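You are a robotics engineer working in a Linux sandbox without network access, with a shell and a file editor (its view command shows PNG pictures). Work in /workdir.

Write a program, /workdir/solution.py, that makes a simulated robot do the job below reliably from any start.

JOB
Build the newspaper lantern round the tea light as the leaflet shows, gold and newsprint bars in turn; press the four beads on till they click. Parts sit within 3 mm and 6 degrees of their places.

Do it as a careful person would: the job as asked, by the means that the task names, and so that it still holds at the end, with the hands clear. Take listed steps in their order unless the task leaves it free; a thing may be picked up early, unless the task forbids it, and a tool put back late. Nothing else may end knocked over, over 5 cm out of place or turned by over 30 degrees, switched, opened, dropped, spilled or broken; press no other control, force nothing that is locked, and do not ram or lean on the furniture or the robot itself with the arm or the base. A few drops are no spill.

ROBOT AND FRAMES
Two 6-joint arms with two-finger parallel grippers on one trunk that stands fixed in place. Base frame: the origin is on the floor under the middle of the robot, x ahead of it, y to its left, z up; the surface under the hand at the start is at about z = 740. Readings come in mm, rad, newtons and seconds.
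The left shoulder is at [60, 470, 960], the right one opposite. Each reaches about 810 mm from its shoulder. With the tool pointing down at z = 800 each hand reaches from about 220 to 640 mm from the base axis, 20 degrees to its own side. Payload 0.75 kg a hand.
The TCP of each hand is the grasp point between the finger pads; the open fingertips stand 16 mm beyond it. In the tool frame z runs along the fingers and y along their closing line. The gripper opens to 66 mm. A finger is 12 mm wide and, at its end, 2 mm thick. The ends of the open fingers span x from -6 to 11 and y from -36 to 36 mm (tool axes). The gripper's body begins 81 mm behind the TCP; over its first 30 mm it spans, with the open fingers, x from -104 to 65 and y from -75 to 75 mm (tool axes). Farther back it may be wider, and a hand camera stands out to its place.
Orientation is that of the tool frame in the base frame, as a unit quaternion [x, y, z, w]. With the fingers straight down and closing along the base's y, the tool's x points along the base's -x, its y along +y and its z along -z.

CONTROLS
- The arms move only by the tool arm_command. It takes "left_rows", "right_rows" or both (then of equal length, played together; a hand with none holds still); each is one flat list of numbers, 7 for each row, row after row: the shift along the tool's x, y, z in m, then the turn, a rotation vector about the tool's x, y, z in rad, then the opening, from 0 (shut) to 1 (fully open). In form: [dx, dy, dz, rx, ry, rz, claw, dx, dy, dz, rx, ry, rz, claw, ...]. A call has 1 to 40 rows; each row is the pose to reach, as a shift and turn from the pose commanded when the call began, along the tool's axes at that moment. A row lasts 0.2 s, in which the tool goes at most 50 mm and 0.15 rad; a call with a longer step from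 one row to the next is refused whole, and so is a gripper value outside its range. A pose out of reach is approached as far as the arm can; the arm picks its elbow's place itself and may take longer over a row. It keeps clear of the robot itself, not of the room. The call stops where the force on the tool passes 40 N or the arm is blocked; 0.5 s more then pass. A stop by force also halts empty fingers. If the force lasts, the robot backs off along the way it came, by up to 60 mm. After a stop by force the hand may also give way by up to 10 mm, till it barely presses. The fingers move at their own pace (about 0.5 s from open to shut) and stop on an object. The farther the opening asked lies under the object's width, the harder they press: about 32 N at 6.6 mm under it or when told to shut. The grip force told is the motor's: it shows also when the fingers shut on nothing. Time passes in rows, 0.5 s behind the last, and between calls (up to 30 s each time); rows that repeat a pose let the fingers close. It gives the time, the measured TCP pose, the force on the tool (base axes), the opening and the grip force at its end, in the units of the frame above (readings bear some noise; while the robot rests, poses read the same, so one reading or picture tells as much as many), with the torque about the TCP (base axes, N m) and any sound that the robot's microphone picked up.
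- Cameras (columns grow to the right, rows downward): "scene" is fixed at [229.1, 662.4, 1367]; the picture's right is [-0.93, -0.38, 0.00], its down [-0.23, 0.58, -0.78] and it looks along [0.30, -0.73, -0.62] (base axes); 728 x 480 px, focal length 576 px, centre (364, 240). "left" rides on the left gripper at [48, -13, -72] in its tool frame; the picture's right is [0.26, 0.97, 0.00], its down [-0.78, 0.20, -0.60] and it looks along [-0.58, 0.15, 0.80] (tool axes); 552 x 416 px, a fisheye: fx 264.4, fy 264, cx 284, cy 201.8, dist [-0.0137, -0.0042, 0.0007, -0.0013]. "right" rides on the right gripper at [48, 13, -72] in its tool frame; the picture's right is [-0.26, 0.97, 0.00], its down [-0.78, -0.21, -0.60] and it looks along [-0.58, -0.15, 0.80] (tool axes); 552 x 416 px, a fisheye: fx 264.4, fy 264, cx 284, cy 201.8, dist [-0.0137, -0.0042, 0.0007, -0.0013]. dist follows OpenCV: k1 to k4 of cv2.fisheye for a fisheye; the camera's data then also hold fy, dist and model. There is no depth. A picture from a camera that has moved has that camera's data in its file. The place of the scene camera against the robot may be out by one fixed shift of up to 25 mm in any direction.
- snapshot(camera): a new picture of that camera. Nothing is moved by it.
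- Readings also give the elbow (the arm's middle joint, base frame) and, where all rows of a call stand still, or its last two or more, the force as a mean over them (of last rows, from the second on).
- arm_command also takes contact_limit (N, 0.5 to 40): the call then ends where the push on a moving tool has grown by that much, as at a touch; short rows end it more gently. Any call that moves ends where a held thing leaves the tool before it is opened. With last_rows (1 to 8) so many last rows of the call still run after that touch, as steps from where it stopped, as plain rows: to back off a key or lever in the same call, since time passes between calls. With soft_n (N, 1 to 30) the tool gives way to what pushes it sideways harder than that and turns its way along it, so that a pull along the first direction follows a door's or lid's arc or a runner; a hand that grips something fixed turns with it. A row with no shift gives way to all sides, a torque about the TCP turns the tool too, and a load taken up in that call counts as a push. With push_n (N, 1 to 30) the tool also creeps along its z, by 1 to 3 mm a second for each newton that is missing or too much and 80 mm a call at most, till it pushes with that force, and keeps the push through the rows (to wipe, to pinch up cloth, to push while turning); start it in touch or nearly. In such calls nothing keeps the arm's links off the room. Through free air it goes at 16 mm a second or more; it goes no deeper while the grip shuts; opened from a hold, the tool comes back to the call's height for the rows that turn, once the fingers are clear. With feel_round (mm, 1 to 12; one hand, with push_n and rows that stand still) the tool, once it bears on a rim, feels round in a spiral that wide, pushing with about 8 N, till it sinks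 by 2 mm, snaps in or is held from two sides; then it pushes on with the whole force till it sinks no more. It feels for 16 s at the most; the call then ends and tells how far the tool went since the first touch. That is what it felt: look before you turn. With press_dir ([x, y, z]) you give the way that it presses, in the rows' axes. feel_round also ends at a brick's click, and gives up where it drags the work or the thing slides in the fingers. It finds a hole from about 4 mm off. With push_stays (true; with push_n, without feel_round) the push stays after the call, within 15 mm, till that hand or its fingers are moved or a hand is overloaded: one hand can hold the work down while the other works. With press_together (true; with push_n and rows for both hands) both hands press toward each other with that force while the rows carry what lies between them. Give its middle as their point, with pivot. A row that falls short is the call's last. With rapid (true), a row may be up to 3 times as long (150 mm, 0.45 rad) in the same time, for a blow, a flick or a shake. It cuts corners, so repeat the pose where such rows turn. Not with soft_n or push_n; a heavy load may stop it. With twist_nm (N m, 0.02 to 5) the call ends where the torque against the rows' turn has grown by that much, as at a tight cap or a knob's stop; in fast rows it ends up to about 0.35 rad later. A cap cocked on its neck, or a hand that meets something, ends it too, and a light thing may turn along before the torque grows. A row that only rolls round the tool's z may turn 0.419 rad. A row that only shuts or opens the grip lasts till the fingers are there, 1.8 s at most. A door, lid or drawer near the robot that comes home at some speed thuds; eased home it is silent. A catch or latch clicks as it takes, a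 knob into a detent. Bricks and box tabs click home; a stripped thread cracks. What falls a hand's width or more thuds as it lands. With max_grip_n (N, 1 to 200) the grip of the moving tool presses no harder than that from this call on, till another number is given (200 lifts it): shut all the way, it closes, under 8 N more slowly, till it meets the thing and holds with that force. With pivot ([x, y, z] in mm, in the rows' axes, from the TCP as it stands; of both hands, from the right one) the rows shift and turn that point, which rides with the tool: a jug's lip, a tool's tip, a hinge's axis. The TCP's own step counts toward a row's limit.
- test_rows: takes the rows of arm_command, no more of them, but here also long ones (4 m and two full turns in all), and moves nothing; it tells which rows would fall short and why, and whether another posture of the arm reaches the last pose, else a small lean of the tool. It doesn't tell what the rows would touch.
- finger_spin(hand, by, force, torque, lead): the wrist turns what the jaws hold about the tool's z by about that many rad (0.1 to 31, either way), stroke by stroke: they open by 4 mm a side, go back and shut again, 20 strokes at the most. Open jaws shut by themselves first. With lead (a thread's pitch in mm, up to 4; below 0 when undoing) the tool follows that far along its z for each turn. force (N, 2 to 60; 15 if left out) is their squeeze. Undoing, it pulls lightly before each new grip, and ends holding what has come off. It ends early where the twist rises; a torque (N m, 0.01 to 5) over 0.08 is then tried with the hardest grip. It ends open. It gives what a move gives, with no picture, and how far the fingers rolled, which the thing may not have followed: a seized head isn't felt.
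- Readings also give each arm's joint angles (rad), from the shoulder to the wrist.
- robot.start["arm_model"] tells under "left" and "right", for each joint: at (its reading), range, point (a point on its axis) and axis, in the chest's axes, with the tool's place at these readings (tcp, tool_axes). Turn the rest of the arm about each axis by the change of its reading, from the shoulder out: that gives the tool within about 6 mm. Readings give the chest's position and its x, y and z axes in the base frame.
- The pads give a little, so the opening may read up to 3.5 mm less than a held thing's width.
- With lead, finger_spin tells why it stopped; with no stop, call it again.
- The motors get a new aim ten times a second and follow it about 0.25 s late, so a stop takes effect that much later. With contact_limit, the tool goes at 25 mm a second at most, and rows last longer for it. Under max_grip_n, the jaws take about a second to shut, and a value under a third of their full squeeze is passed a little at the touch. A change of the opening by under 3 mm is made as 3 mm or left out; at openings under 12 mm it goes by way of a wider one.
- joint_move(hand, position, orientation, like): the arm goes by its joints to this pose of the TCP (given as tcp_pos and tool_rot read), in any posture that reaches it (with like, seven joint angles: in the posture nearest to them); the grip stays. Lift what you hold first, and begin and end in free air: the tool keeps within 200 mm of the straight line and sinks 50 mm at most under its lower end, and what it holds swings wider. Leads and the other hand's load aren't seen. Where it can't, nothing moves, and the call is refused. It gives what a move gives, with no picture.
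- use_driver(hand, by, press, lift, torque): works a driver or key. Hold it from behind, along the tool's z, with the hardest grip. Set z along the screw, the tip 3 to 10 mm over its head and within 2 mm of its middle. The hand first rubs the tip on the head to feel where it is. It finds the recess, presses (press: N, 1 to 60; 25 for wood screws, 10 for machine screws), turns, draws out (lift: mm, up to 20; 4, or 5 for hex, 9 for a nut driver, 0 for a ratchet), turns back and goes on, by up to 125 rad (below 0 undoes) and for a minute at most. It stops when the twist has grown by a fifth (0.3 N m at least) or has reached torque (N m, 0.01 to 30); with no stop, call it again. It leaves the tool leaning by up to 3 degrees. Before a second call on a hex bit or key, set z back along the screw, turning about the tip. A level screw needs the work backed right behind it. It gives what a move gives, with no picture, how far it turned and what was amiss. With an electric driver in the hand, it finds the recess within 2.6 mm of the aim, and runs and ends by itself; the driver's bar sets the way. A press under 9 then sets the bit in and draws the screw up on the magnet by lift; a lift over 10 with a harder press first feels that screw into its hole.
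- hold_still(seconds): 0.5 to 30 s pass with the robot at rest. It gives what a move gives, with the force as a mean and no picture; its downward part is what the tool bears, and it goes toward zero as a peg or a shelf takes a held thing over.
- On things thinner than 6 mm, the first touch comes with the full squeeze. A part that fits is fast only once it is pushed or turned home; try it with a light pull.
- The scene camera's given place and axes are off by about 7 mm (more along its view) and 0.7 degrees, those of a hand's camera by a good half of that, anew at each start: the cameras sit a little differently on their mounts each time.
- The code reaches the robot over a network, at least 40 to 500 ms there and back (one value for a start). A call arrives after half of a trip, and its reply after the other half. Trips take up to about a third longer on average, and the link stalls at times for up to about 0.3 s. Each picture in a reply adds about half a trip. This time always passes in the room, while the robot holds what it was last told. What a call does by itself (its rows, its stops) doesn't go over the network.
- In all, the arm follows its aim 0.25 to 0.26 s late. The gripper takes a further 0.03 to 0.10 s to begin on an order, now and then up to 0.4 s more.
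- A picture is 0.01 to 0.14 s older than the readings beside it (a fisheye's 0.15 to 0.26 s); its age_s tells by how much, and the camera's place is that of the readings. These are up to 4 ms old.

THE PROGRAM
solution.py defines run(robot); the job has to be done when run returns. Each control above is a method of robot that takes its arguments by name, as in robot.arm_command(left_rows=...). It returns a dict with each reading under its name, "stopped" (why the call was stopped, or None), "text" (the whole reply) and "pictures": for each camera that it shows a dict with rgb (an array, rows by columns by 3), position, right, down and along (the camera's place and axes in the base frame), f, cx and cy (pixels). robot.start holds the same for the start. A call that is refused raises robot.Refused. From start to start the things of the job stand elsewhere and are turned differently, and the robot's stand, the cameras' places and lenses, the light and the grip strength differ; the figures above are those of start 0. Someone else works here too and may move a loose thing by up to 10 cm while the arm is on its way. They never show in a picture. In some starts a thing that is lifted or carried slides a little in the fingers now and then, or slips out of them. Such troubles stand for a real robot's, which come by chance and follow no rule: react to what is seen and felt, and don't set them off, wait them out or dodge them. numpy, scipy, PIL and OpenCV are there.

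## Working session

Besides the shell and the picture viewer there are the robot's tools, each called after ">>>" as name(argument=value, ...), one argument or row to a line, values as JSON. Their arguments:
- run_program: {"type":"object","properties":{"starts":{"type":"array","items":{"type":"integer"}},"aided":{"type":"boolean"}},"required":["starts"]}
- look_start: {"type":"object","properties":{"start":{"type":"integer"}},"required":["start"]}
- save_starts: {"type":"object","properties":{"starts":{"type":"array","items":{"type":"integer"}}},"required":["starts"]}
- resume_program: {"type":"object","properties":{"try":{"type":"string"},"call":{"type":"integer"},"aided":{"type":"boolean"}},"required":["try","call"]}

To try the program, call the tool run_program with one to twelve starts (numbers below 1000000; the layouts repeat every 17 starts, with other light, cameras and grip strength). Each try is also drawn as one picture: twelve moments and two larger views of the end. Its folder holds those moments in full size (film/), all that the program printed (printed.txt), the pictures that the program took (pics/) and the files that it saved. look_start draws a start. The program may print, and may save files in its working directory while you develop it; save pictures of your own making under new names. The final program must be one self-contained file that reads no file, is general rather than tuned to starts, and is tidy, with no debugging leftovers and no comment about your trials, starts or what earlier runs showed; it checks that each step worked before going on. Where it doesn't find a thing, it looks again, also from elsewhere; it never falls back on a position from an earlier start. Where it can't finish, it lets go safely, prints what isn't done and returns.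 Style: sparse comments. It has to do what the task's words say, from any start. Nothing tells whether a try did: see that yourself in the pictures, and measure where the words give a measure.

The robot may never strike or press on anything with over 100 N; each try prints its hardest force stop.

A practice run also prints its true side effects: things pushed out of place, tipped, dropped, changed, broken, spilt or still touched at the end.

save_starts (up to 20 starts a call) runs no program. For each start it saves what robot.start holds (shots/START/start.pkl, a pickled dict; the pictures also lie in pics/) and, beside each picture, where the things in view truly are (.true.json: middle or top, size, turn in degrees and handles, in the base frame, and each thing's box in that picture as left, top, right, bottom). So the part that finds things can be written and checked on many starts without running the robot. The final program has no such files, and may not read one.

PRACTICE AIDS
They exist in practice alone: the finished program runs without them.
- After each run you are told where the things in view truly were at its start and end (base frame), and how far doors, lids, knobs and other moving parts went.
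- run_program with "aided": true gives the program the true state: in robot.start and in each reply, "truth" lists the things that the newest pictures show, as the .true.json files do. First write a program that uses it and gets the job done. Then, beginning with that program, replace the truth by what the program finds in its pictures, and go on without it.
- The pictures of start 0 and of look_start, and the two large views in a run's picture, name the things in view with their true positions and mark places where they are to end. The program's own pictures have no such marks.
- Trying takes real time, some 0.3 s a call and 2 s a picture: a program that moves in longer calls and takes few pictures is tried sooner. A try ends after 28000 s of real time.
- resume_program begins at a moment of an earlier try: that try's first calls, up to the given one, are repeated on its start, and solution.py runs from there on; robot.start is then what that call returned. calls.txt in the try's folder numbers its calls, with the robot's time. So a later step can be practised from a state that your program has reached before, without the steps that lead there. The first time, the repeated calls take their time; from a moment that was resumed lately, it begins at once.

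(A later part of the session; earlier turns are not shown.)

>>> run_program(
  starts=[19,23,25,18],
  aided=true,
)

```text
start 19: the program ran to its end; ended at 878 s after 452 calls; force stops 2, the hardest at 40 N; side effects: none; picture: runs/024_start19/film.png
truly, at the start (base frame, mm): battery tea light middle [516.0, -111.0, 770.0], turned 99.0 degrees; gold bar middle [395.0, -21.0, 759.0], turned 84.0 degrees; gold bar middle [453.0, -222.0, 759.0], turned -20.0 degrees; newsprint bar middle [413.0, 145.0, 759.0], turned 0.0 degrees; newsprint bar middle [413.0, -165.0, 759.0], turned 0.0 degrees; gold bar middle [536.0, 284.0, 755.0], turned 141.0 degrees; gold bar middle [413.0, -115.0, 759.0], turned 0.0 degrees; newsprint bar middle [374.0, 235.0, 759.0], turned -59.0 degrees; newsprint bar middle [435.0, -288.0, 759.0], turned 167.0 degrees; bangle crown middle [569.0, 131.0, 756.0], turned 167.0 degrees; top bead middle [611.0, -307.0, 748.0], turned -139.0 degrees; top bead middle [596.0, -134.0, 760.0], turned 33.0 degrees; top bead middle [619.0, -211.0, 760.0], turned -10.0 degrees; top bead middle [585.0, -222.0, 760.0], turned 170.0 degrees; lantern foot middle [508.0, -10.0, 797.0], turned -90.0 degrees; blue work board middle [488.0, -10.0, 751.0], turned -90.0 degrees
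truly, at the end (base frame, mm): battery tea light middle [502.0, -178.0, 770.0], turned 97.0 degrees; gold bar middle [395.0, -21.0, 759.0], turned 84.0 degrees; gold bar middle [453.0, -222.0, 759.0], turned -20.0 degrees; newsprint bar middle [413.0, 145.0, 759.0], turned 0.0 degrees; newsprint bar middle [413.0, -165.0, 759.0], turned 0.0 degrees; gold bar middle [549.0, -9.0, 777.0], turned 90.0 degrees; gold bar middle [413.0, -115.0, 759.0], turned 0.0 degrees; newsprint bar middle [466.0, -8.0, 777.0], turned 90.0 degrees; newsprint bar middle [435.0, -288.0, 759.0], turned 167.0 degrees; bangle crown middle [569.0, 131.0, 756.0], turned 167.0 degrees; top bead middle [550.0, 32.0, 843.0], turned 21.0 degrees; top bead middle [466.0, 33.0, 843.0], turned 98.0 degrees; top bead middle [549.0, -52.0, 843.0], turned -17.0 degrees; top bead middle [465.0, -51.0, 843.0], turned -150.0 degrees
END ok sim 878 real 1223 ['gold bar was set down @40', 'bead was set down @153', 'bead was set down @172', 'bead was set down @191', 'bead was set down @348', 'bead was set down @372']

start 23: the program ran to its end; ended at 1802 s after 909 calls; force stops 2, the hardest at 40 N; side effects: none; picture: runs/024_start23/film.png
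truly, at the start (base frame, mm): battery tea light middle [485.0, -176.0, 770.0], turned -15.0 degrees; gold bar middle [359.0, 132.0, 759.0], turned -178.0 degrees; gold bar middle [314.0, -257.0, 759.0], turned -91.0 degrees; newsprint bar middle [363.0, 95.0, 759.0], turned 0.0 degrees; newsprint bar middle [554.0, -57.0, 759.0], turned -76.0 degrees; gold bar middle [599.0, 99.0, 750.0], turned -90.0 degrees; gold bar middle [331.0, -84.0, 759.0], turned -153.0 degrees; newsprint bar middle [511.0, 227.0, 757.0], turned 62.0 degrees; newsprint bar middle [457.0, -347.0, 756.0], turned -164.0 degrees; bangle crown middle [485.0, 90.0, 756.0], turned 7.0 degrees; top bead middle [332.0, -355.0, 748.0], turned -136.0 degrees; top bead middle [441.0, -248.0, 760.0], turned -58.0 degrees; top bead middle [322.0, -174.0, 760.0], turned 110.0 degrees; top bead middle [571.0, -282.0, 760.0], turned 75.0 degrees; lantern foot middle [458.0, -60.0, 797.0], turned -90.0 degrees; blue work board middle [438.0, -60.0, 751.0], turned -90.0 degrees
truly, at the end (base frame, mm): battery tea light middle [486.0, -175.0, 770.0], turned -15.0 degrees; gold bar middle [360.0, 133.0, 759.0], turned -178.0 degrees; gold bar middle [314.0, -265.0, 759.0], turned -90.0 degrees; newsprint bar middle [364.0, 96.0, 759.0], turned 0.0 degrees; newsprint bar middle [423.0, -59.0, 779.0], turned -87.0 degrees; gold bar middle [599.0, 99.0, 750.0], turned -90.0 degrees; gold bar middle [310.0, -112.0, 757.0], turned -140.0 degrees; newsprint bar middle [511.0, 228.0, 757.0], turned 62.0 degrees; newsprint bar middle [506.0, -54.0, 787.0], turned 93.0 degrees; bangle crown middle [486.0, 91.0, 756.0], turned 7.0 degrees; top bead middle [332.0, -355.0, 748.0], turned -136.0 degrees; top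 bead middle [361.0, -90.0, 760.0], turned 107.0 degrees; top bead middle [420.0, -102.0, 844.0], turned 135.0 degrees; top bead middle [379.0, 3.0, 760.0], turned 58.0 degrees; lantern foot middle [463.0, -57.0, 803.0], turned -87.0 degrees; blue work board middle [439.0, -59.0, 751.0], turned -90.0 degrees
GAVE UP a bead was not caught sim 1802 real 2619 ['bead did not stay in its place @380', 'bead was set down @490', 'bead was not caught @515', 'bead was not caught @536', 'bead was not caught @557', 'bead was not caught @583', 'bead was not caught @604', 'bead was not caught @626', 'bead was not caught @652', 'bead was not caught @674', 'bead was not caught @696', 'bead was not caught @722', 'bead was not caught @744', 'bead was not caught @766', 'bead was not caught @792', 'bead was not caught @814', 'bead was not caught @837', 'bead was not caught @863', 'bead was not caught @884', 'bead was not caught @906']

start 25: the program ran to its end; ended at 2243 s after 1171 calls; force stops 1, the hardest at 40 N; side effects: ln bead3 on the floor; ln foot is still touched; ln bead4 is still touched; picture: runs/024_start25/film.png
truly, at the start (base frame, mm): battery tea light middle [568.0, -209.0, 770.0], turned -47.0 degrees; gold bar middle [363.0, 95.0, 759.0], turned 0.0 degrees; gold bar middle [363.0, -215.0, 759.0], turned 0.0 degrees; newsprint bar middle [381.0, 156.0, 759.0], turned -173.0 degrees; newsprint bar middle [363.0, -165.0, 759.0], turned 0.0 degrees; gold bar middle [384.0, 202.0, 759.0], turned -4.0 degrees; gold bar middle [365.0, -105.0, 759.0], turned 167.0 degrees; newsprint bar middle [333.0, -9.0, 759.0], turned -46.0 degrees; newsprint bar middle [554.0, -298.0, 747.0], turned -176.0 degrees; bangle crown middle [529.0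, 163.0, 756.0], turned 86.0 degrees; top bead middle [471.0, -275.0, 760.0], turned -147.0 degrees; top bead middle [431.0, -255.0, 760.0], turned -67.0 degrees; top bead middle [372.0, -260.0, 760.0], turned -162.0 degrees; top bead middle [602.0, -43.0, 748.0], turned -30.0 degrees; lantern foot middle [458.0, -10.0, 797.0], turned -90.0 degrees; blue work board middle [438.0, -10.0, 751.0], turned -90.0 degrees
truly, at the end (base frame, mm): gold bar middle [363.0, 95.0, 759.0], turned 0.0 degrees; gold bar middle [363.0, -215.0, 759.0], turned 0.0 degrees; newsprint bar middle [381.0, 156.0, 759.0], turned -173.0 degrees; newsprint bar middle [363.0, -165.0, 759.0], turned 0.0 degrees; gold bar middle [384.0, 202.0, 759.0], turned -4.0 degrees; gold bar middle [365.0, -105.0, 759.0], turned 167.0 degrees; newsprint bar middle [305.0, -373.0, 968.0], turned -46.0 degrees; newsprint bar middle [365.0, -315.0, 969.0], turned 134.0 degrees; bangle crown middle [529.0, 163.0, 756.0], turned 86.0 degrees; top bead middle [355.0, -321.0, 971.0], turned -86.0 degrees; top bead middle [313.0, -81.0, 760.0], turned -86.0 degrees; top bead middle [329.0, -400.0, 1036.0], turned 74.0 degrees; lantern foot middle [333.0, -343.0, 988.0], turned 134.0 degrees
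GAVE UP a bead does not go into its place sim 2243 real 3768 ['newsprint bar was set down @83', 'newsprint bar was set down @181', 'newsprint bar did not stay in its place @262', 'bead slipped from the fingers @363', 'bead was set down @397', 'bead did not stay in its place @476', 'bead was set down @585', 'bead was set down @625', 'bead was set down @660', 'bead was set down @770', 'bead did not stay in its place @839', 'bead was not caught @872', 'bead was set down @924', 'bead was set down @972', 'bead slipped from the fingers @1050', 'bead slipped from the fingers @1170']

start 18: the program ran to its end; ended at 1789 s after 889 calls; force stops 2, the hardest at 40 N; side effects: ln bead3 on the floor; picture: runs/024_start18/film.png
truly, at the start (base frame, mm): battery tea light middle [556.0, -286.0, 770.0], turned 99.0 degrees; gold bar middle [363.0, 45.0, 759.0], turned 0.0 degrees; gold bar middle [363.0, -265.0, 759.0], turned 0.0 degrees; newsprint bar middle [305.0, -56.0, 759.0], turned 87.0 degrees; newsprint bar middle [551.0, -186.0, 759.0], turned -108.0 degrees; gold bar middle [363.0, 145.0, 759.0], turned 0.0 degrees; gold bar middle [348.0, -182.0, 759.0], turned 46.0 degrees; newsprint bar middle [404.0, 208.0, 759.0], turned 8.0 degrees; newsprint bar middle [346.0, -312.0, 759.0], turned -178.0 degrees; bangle crown middle [525.0, 126.0, 756.0], turned 3.0 degrees; top bead middle [418.0, 82.0, 760.0], turned -53.0 degrees; top bead middle [509.0, -324.0, 760.0], turned 16.0 degrees; top bead middle [566.0, -376.0, 748.0], turned -6.0 degrees; lantern foot middle [458.0, -60.0, 797.0], turned -90.0 degrees; blue work board middle [438.0, -60.0, 751.0], turned -90.0 degrees; lantern leaflet middle [738.0, -134.0, 873.0], turned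 -87.0 degrees
truly, at the end (base frame, mm): battery tea light middle [556.0, -286.0, 770.0], turned 99.0 degrees; gold bar middle [363.0, 45.0, 759.0], turned 0.0 degrees; gold bar middle [363.0, -265.0, 759.0], turned 0.0 degrees; newsprint bar middle [499.0, -61.0, 777.0], turned -90.0 degrees; newsprint bar middle [551.0, -186.0, 759.0], turned -108.0 degrees; gold bar middle [363.0, 145.0, 759.0], turned 0.0 degrees; gold bar middle [348.0, -182.0, 759.0], turned 46.0 degrees; newsprint bar middle [416.0, -60.0, 777.0], turned 90.0 degrees; newsprint bar middle [346.0, -312.0, 759.0], turned -178.0 degrees; bangle crown middle [525.0, 126.0, 756.0], turned 3.0 degrees; top bead middle [416.0, -18.0, 843.0], turned -104.0 degrees; top bead middle [416.0, -102.0, 843.0], turned 56.0 degrees; top bead middle [131.0, 292.0, 9.0], turned 39.0 degrees; top bead middle [500.0, -102.0, 843.0], turned -139.0 degrees; lantern foot middle [458.0, -60.0, 797.0], turned -90.0 degrees
GAVE UP there is no view of the work sim 1789 real 2566 ['bead was set down @207', 'bead was set down @289', 'bead was not caught @317', 'bead was set down @422', 'bead was set down @465', 'bead was set down @502', 'bead was not caught @595', 'bead was not caught @620', 'bead was set down @666', 'bead was not caught @694', 'bead was not caught @721']
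```

```bash
cd /workdir && cat > lg.sh <<'E'
#!/bin/bash
# lg.sh run [from to]: condensed log
awk -v a=${2:-0} -v b=${3:-99999} '/^----- call/{n=$3} /call [0-9]+$/{n=$NF} {if(n>=a&&n<=b)print}' runs/$1/log.txt | grep -E "${4:-^-----|=====|shut|entered|placed|TROUBLE|hole in|release cost|set down|press|!!|study|lose|confirm|closer}" | sed 's/  */ /g' | cut -c1-170
E
chmod +x lg.sh; ./lg.sh 024_start19
```

```text
----- call 24 sim 34 real 78
 study gold bar 1.14 [ 27.7 293.5 3.49 -0.18 0.07 2.46]
===== gold bar 7.2 left 0 [ 27.7 294.3 3.4 -0.18 0.07 2.46] [ 9. -0. -4.51 -0.16 0. 3.14]
 shut 4.9 [-0.31 -0.36 0. 0.23 0.3 -0.29]
 release cost inf
 set down 5.9 [ 5. 225. 7.25 -0.01 -0. -2.62]
 lose TRUE [ 7. 225. 7.] yaw -150 tilt 0
TROUBLE a gold bar was set down
----- call 44 sim 85 real 150
===== gold bar 4.7 left 0 [ 6. 224. 7. -0. 0. 0.53] [-9. 0. -1.48 0. -0.8 0. ]
 shut 4.9 [-1.77 0.39 2.02 0.08 -0.2 -0.01]
 release cost 2.0
 entered 0.44 64.94 73.0
----- call 63 sim 115 real 215
 placed 0.49 1.77
----- call 65 sim 115 real 218
 study newsprint bar 1.43 [-134. 244.3 7. -0. 0. 2.11]
===== newsprint bar 0.9 left 0 [-134. 244.3 7. -0. 0. 2.11] [ 0. -0. -3.09 -0.62 0. 3.08]
 shut 4.9 [ 1.28 1.11 -0.14 0.09 0.16 -0.04]
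 release cost 0.4
 entered 1.32 65.56 73.0
----- call 90 sim 171 real 297
 placed 0.95 -0.05
----- call 92 sim 171 real 301
===== bead 0.5 right 0 [ 78. -212.8 7. 0. 0. 0. ] [ 0.39 0.22 -2.97 0.04 -0.15 0.52]
 shut 16.5 [-0.13 0.22 0.24 0.03 0.11 0.13]
 hole in tool [0.33 0.18 0.92] expected [ 0.15 -0. 0.99]
 release cost 0.0
 entered 3.34 9.64 9.0
 entered 0.52 4.07 9.0
----- call 127 sim 234 real 409
 placed 0.54 3.14
 !! 136 arm_command None ['heard: snap']
 press [ 5 10] True [-0.59 -0.24 0.33] [-3.6, -2.7, 14.7]
----- call 138 sim 253 real 430
===== bead 0.8 right 0 [ 89.7 -124.8 7. 0. 0. 0. ] [ 0.65 1.13 -2.7 0.24 -0.41 1.03]
 shut 16.2 [-2.47 0.21 0.01 -0.01 -0.62 0.18]
 hole in tool [0.13 0.2 0.97] expected [ 0.43 -0. 0.91]
 release cost inf
 set down 2.0 [ 55. -150. 9. -0.03 0. -0.91]
 lose TRUE [ 52. -152. 8.] yaw 26 tilt 0
TROUBLE a bead was set down
----- call 157 sim 297 real 475
===== bead 0.8 right 0 [ 52.8 -152. 7. 0. 0. 0. ] [ 0.34 1.26 -2.7 0.29 -0.38 1.29]
 shut 16.7 [-1.34 -1.43 -0.93 0.44 -0.75 0.06]
 hole in tool [ 0.15 -0.05 0.99] expected [ 0.42 -0. 0.91]
 release cost inf
 set down 2.2 [ 55. -150. 9. 0.04 -0.06 1.24]
 lose TRUE [ 54. -151. 8.] yaw -17 tilt 0
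TROUBLE a bead was set down
----- call 176 sim 345 real 531
===== bead 0.9 right 0 [ 54.8 -152.8 7. 0. 0. 0. ] [ 0.34 1.26 -2.7 0.29 -0.38 1.29]
 shut 16.5 [ 0.54 0.57 0.25 0.25 -0.54 -0.03]
 hole in tool [0.19 0.19 0.96] expected [ 0.43 -0. 0.9 ]
 release cost inf
 set down 1.7 [-120. 75. 9. 0.01 0. 0.49]
 lose TRUE [-119. 74. 8.] yaw 21 tilt 0
TROUBLE a bead was set down
----- call 196 sim 398 real 589
===== bead 0.6 left 0 [-118.3 73.2 7. 0. 0. 0. ] [-0.23 -0.86 -2.87 -0.27 -0.21 -1.82]
 shut 16.5 [-1.87 -0.08 0.43 0.17 -0.23 -0.24]
 hole in tool [ 0.36 -0.18 0.91] expected [ 0.29 -0. 0.96]
 release cost 0.0
 entered 0.31 3.63 9.0
----- call 224 sim 463 real 680
 placed 0.12 3.44
 press [ 5 10] False [ 1.07 -0.63 0.08] [6.2, -8.4, 15.1]
 press [14] False [ 1.05 -0.94 -0.83] [14.1, -16.5, 23.4]
 press [18] False [ 0.53 -0.13 -1.12] [-7.3, 8.1, 19.4]
 press [22] False [ 0.71 -0.12 -1.32] [13.7, -14.2, 29.8]
TROUBLE a bead is not home
----- call 238 sim 483 real 710
 placed 2.53 3.05
 press [ 5 10] False [1.06 1.01 2.71] [1.2, -1.7, 19.4]
 press [14] False [ 0.96 1.57 -0.8 ] [7.8, -10.3, 24.5]
 press [18] False [ 1.04 1.69 -1.19] [3.6, -3.9, 26.9]
 press [22] False [ 0.86 1.95 -1.17] [-9.2, 9.1, 23.2]
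TROUBLE a bead is not home
----- call 251 sim 497 real 738
 placed 2.57 4.59
 press [ 5 10] False [ 0.61 -0.16 -0.65] [9.9, -11.5, 17.0]
 press [14] False [ 0.09 0.26 -1.63] [-6.7, 7.4, 15.8]
 press [18] False [ 0.39 0.07 -1.73] [14.0, -16.8, 27.4]
 !! 264 arm_command stopped in row 1 (left hand): the force on the tool passed its limit at 40 N (the readings are from after the stop); the commanded pose is now the mea
TROUBLE a bead is not home
----- call 266 sim 514 real 762
===== bead 0.9 right 0 [ 112. -202. 7. 0. 0. 0.] [ 0.65 1.13 -2.7 0.24 -0.41 1.03]
 shut 15.9 [ 0.23 -0.05 -0.73 0.38 -0.39 0.18]
 hole in tool [0.46 0.2 0.87] expected [ 0.43 -0. 0.9 ]
 release cost 0.3
 entered 1.06 7.61 9.0
 entered 1.77 2.89 9.0
----- call 306 sim 582 real 864
 placed 0.65 3.2
 !! 316 arm_command None ['heard: snap']
 press [ 5 10] True [-0.39 0.52 -0.03] [-7.9, -6.6, 13.4]
----- call 318 sim 603 real 891
 study bead 0.64 [ 103.2 -298.4 -5. 0. 0. -0.2]
===== bead 14.8 right 0 [ 103.2 -298.4 -5. -2.72 0.09 -0. ] [ 1.01 1.75 2.21 2.28 1.32 -0.89]
 shut 16.2 [ 1.2 -0.71 1.65 0.31 0.1 -0.07]
 hole in tool [-0.62 0.14 -0.77] expected [-0.68 -0. -0.74]
 release cost inf
 set down 11.6 [-95. 100. 9. -2.16 -0.08 -1.78]
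 lose TRUE [-89. 108. 8.] yaw 103 tilt 131
TROUBLE a bead was set down
----- call 352 sim 668 real 971
 study bead 0.64 [-88.8 110. 7. 0. 0. 1.27]
===== bead 20.6 left 0 [-88.8 109.2 7. 1.79 1.54 0. ] [ 1.43 -1.43 2.21 -0.93 -2.25 -0.36]
 shut 16.5 [-0.67 0.05 -1.12 -0.11 0.08 -0.09]
 hole in tool [ 0.67 -0.04 -0.75] expected [ 0.67 -0. -0.74]
 release cost inf
 set down 10.2 [-95. 100. 9. -0.42 1.47 0.46]
 lose TRUE [-99. 95. 9.] yaw 94 tilt 79
TROUBLE a bead was set down
----- call 376 sim 728 real 1038
 study bead 0.69 [-100. 94.8 7. 0. 0. 0.87]
===== bead 1.8 left 0 [-100. 94.8 7. -0.41 1.48 0.46] [ 2.04 -0. -2.2 -1.15 0. 2.92]
 confirm 0.61 [-106.67 88.24 7. 0. 0. 0.87]
 confirm 0.66 [-101.77 91.54 7. 0. 0. 0.87]
 shut 16.2 [-0.34 -0.06 0.75 0.17 -0.05 -0.39]
 hole in tool [-0.6 -0.06 0.79] expected [-0.68 -0. 0.73]
 release cost 0.2
 entered 1.7 6.49 9.0
----- call 411 sim 810 real 1149
 placed 0.64 3.25
 press [ 5 10] False [ 1.34 0.38 -0.38] [-5.4, 3.7, 11.4]
 !! 421 arm_command None ['heard: snap']
 press [14] True [ 1.02 0.86 -1.22] [-2.2, 1.6, 16.1]
----- call 423 sim 824 real 1167
 placed 1.68 0.05
 press [ 5 10] False [-0.15 -0.07 -1.79] [9.7, -9.1, 18.0]
 press [14] False [ 0.03 -0.1 -2.12] [13.7, -13.5, 25.5]
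 press [18] False [-0.04 -0.07 -2.3 ] [12.7, -12.6, 26.7]
 !! 436 arm_command stopped in row 1 (left hand): the force on the tool passed its limit at 40 N (the readings are from after the stop); the commanded pose is now the mea
TROUBLE a bead is not home
----- call 438 sim 847 real 1195
 placed 0.47 1.1
 !! 448 arm_command None ['heard: snap']
 press [ 5 10] True [ 0.27 0.81 -0.1 ] [5.3, -8.9, 18.7]
```

```bash
cd /workdir && ./lg.sh 024_start23 0 540 | cut -c1-130
```

```text
 closer 0.48 [142.6 158. -2. 1.21 1.21 1.21]
 closer 0.47 [142.1 158.7 -2. 1.21 1.21 1.21]
----- call 48 sim 87 real 157
 study newsprint bar 1.19 [ 2.1 -288.3 3.17 0.27 -0.11 0.29]
===== newsprint bar 1.9 right 0 [ 0.4 -287.5 3.72 0.27 -0.11 0.29] [ 9. -0. -3.55 0.47 -0. 3.11]
 confirm 0.99 [ -1.26 -286.95 4.07 0.27 -0.11 0.31]
 confirm 1.02 [ -1.26 -286.95 3.9 0.27 -0.12 0.28]
 shut 5.1 [ 0.02 -0.5 0.08 0.32 0.06 1.63]
 release cost 0.3
 entered 1.18 63.01 73.0
 closer 0.51 [142.8 158.7 -2. 1.21 1.2 1.2 ]
----- call 96 sim 188 real 302
 placed 0.91 1.53
 closer 0.52 [143.1 160. -2. 1.21 1.2 1.2 ]
 closer 0.52 [142.7 159.2 -2. 1.21 1.21 1.21]
----- call 128 sim 249 real 383
===== newsprint bar 9.4 right 1 [96.8 2.3 7. -0. 0. 1.83] [ 0. -0.43 -1.68 0.9 -0.37 -2.91]
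 shut 5.1 [-1.53 -2.98 1.88 0.97 -0.6 0.05]
 release cost 0.9
 entered 1.64 62.96 73.0
 closer 0.5 [142.3 159. -2. 1.21 1.21 1.21]
 closer 0.51 [142.6 158.5 -2. 1.21 1.21 1.21]
----- call 198 sim 370 real 574
 placed 2.4 -0.58
 closer 0.46 [142.7 158.1 -2. 1.22 1.19 1.19]
----- call 220 sim 404 real 616
===== bead 0.4 right 0 [-136.8 -114.8 7. 0. 0. 0. ] [ 0. 0. -3. 0. -0. 0.79]
 shut 16.0 [-0.73 0.75 -0.28 -0.04 0.4 0.14]
 hole in tool [-0.1 0.18 0.98] expected [ 0.01 -0. 1. ]
 release cost 0.0
 entered 0.67 3.38 9.0
 closer 0.51 [142.8 158.7 -2. 1.21 1.2 1.2 ]
----- call 268 sim 501 real 749
 placed 0.26 3.56
 !! 284 arm_command None ['heard: snap']
 press [ 5 10] True [ 1. -0.77 -1.89] [6.1, 7.0, 16.5]
 closer 0.49 [143.1 157.8 -2. 1.21 1.21 1.21]
----- call 307 sim 585 real 834
===== bead 0.5 right 0 [ 113.2 -222.8 7. 0. 0. 0. ] [ 0.43 0.12 -2.97 0.02 -0.15 0.26]
 shut 16.7 [ 2.19 -0.69 0.35 -0.47 -0.07 0.36]
 hole in tool [ 0.27 -0.03 0.96] expected [ 0.15 -0. 0.99]
 release cost 0.0
 entered 0.45 3.06 9.0
 closer 0.57 [142.8 159. -2. 1.21 1.2 1.2 ]
----- call 356 sim 688 real 958
 placed 0.27 3.06
 press [ 5 10] False [ 0.88 -0.09 -0.1 ] [0.2, -0.5, 13.1]
 press [14] False [ 1.27 0.1 -0.47] [-4.3, -8.3, 15.3]
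 press [18] False [ 1.33 0.09 -0.65] [11.6, 15.7, 27.6]
 press [22] False [ 1.4 -0.07 -0.69] [4.5, 4.8, 28.3]
TROUBLE a bead is not home
----- call 374 sim 716 real 1002
 placed 0.27 3.06
 lose TRUE [-41. -42. 91.] yaw 123 tilt 0
TROUBLE a bead did not stay in its place
----- call 385 sim 740 real 1030
===== bead 0.5 right 0 [ -17.2 -188.8 7. 0. 0. 0. ] [ 0.39 -0.22 -2.97 -0.04 -0.15 -0.52]
 shut 16.3 [-0.41 0.57 -0.52 0.12 -0.01 -0.21]
 hole in tool [-0.04 0.12 0.99] expected [ 0.15 -0. 0.99]
 release cost 0.2
 !! 401 arm_command stopped in row 24 (left hand): the force on the tool passed its limit at 40 N (the readings are from after the
TROUBLE stopped in row 24 (left hand): the force on the tool passed its limit at 40 N (the readings are from after the stop) (hand
----- call 401 sim 789 real 1083
 hole in tool [-0.01 0.23 0.97] expected [-0.04 0.12 0.99]
 release cost 0.1
 entered 3.77 9.91 9.0
 entered 4.82 10.25 9.0
TROUBLE a bead is not as it should be in the fingers
----- call 472 sim 909 real 1255
 hole in tool [-0.6 0.8 0.02] expected [-0.01 0.23 0.97]
 release cost inf
 set down 6.0 [ -95. -100. 15. -0.57 0.48 -2.5 ]
 lose TRUE [-72. -99. 9.] yaw 148 tilt 75
TROUBLE a bead was set down
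----- call 494 sim 975 real 1333
 study bead 0.58 [-127.2 -296.8 -5. 0. 0. 0. ]
===== bead 1.1 right 0 [-127.2 -296.8 -5. 0. 0. 0. ] [-0. -1.3 -2.7 -0.35 -0.35 -1.54]
 shut 0.0 [ 25.98 -13.53 -13.79 2.78 2.67 4.78]
 lose TRUE [-126. -295. -4.] yaw -136 tilt 0
TROUBLE a bead was not caught
----- call 520 sim 1026 real 1382
===== bead 0.5 right 0 [-90. 11.2 7. 0. 0. 0. ] [ 0. 0.45 -2.97 0.12 -0.12 1.57]
 confirm 0.47 [-93.3 6.2 7. 0. 0. 0. ]
 confirm 0.34 [-91.6 16.1 7. 0. 0. 0. ]
 confirm 0.0 [-93.3 -1.3 7. 0. 0. 0. ]
 confirm 0.0 [-93.3 3.7 7. 0. 0. 0. ]
 !! 535 arm_command stopped in row 1 (right hand): the force on the tool passed its limit at 40 N (the readings are from after the
 shut 23.1 [-18.97 -3.07 0.51 -0.58 -1.61 5.4 ]
 lose TRUE [-94. 33. 8.] yaw 34 tilt 0
TROUBLE a bead was not caught
```

View /workdir/runs/024_start23/film.png

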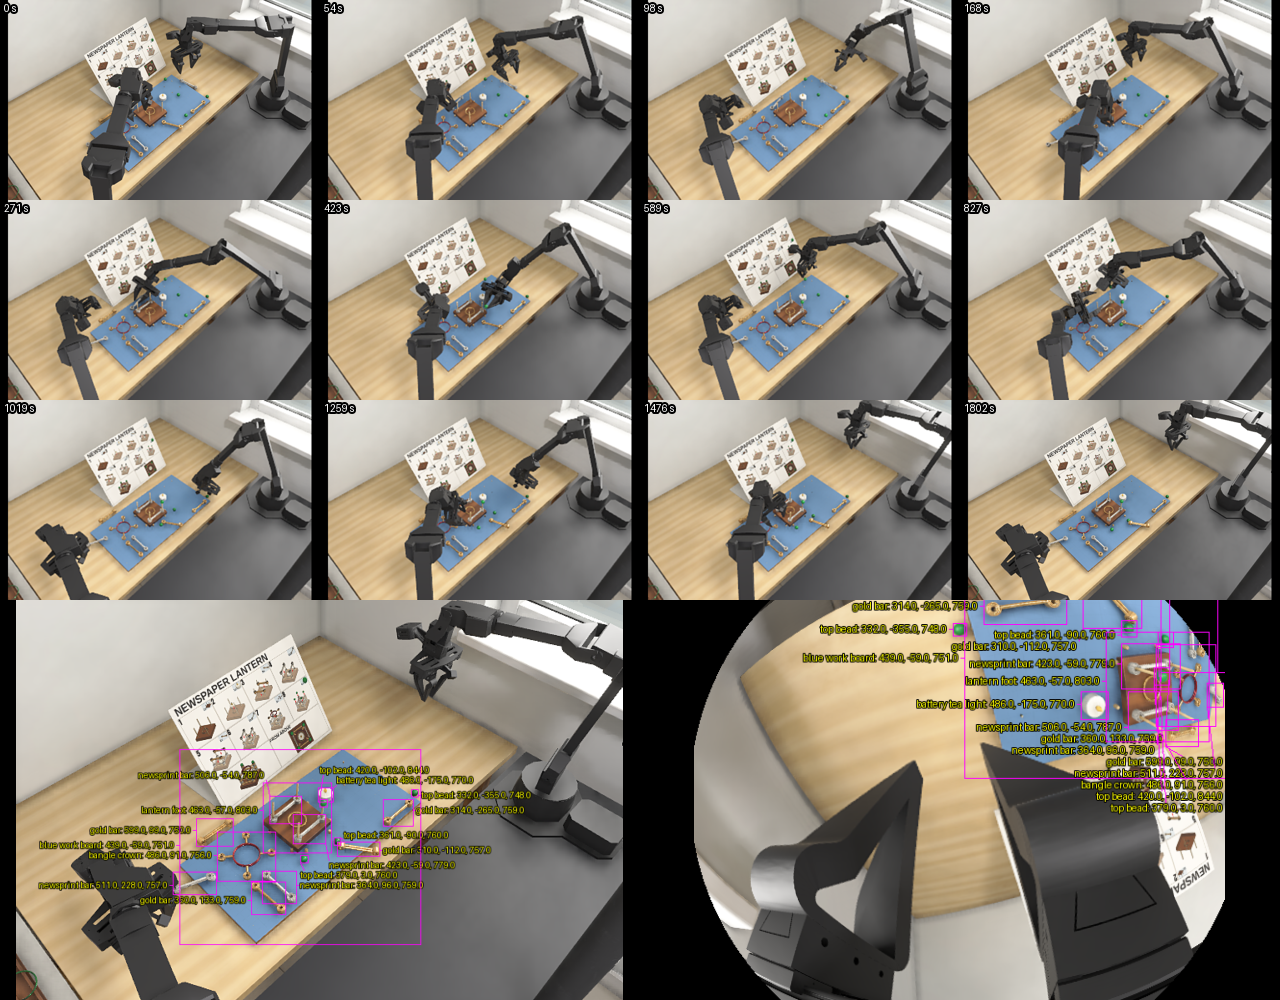

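```bash
cd /workdir && ls && wc -l src/*.py
```

```text
__pycache__
aided.py
build.py
dev.py
dry.py
err.pkl
kin.py
lg.sh
lib.py
mont.py
old
pics
runs
shots
show.py
solution.py
src
start0
sv.py
t1.py
t10.py
t11.py
t12.py
t13.py
t14.py
t15.py
t16.py
t17.py
t18.py
t19.py
t2.py
t20.py
t21.py
t22.py
t23.py
t24.py
t25.py
t26.py
t27.py
t28.py
t29.py
t3.py
t4.py
t5.py
t6.py
t7.py
t8.py
t9.py
tm.py
tm2.py
v
x_b2.py
x_bars.py
x_beads.py
x_part.py
xp.py
  104 src/a_base.py
  144 src/b_solids.py
   37 src/c_models.py
  164 src/d_view.py
  221 src/e_arm.py
   85 src/f_room.py
  124 src/g_kinds.py
  138 src/h_see.py
  190 src/i_cell.py
  115 src/j_find.py
  406 src/k_job.py
 1728 total
```

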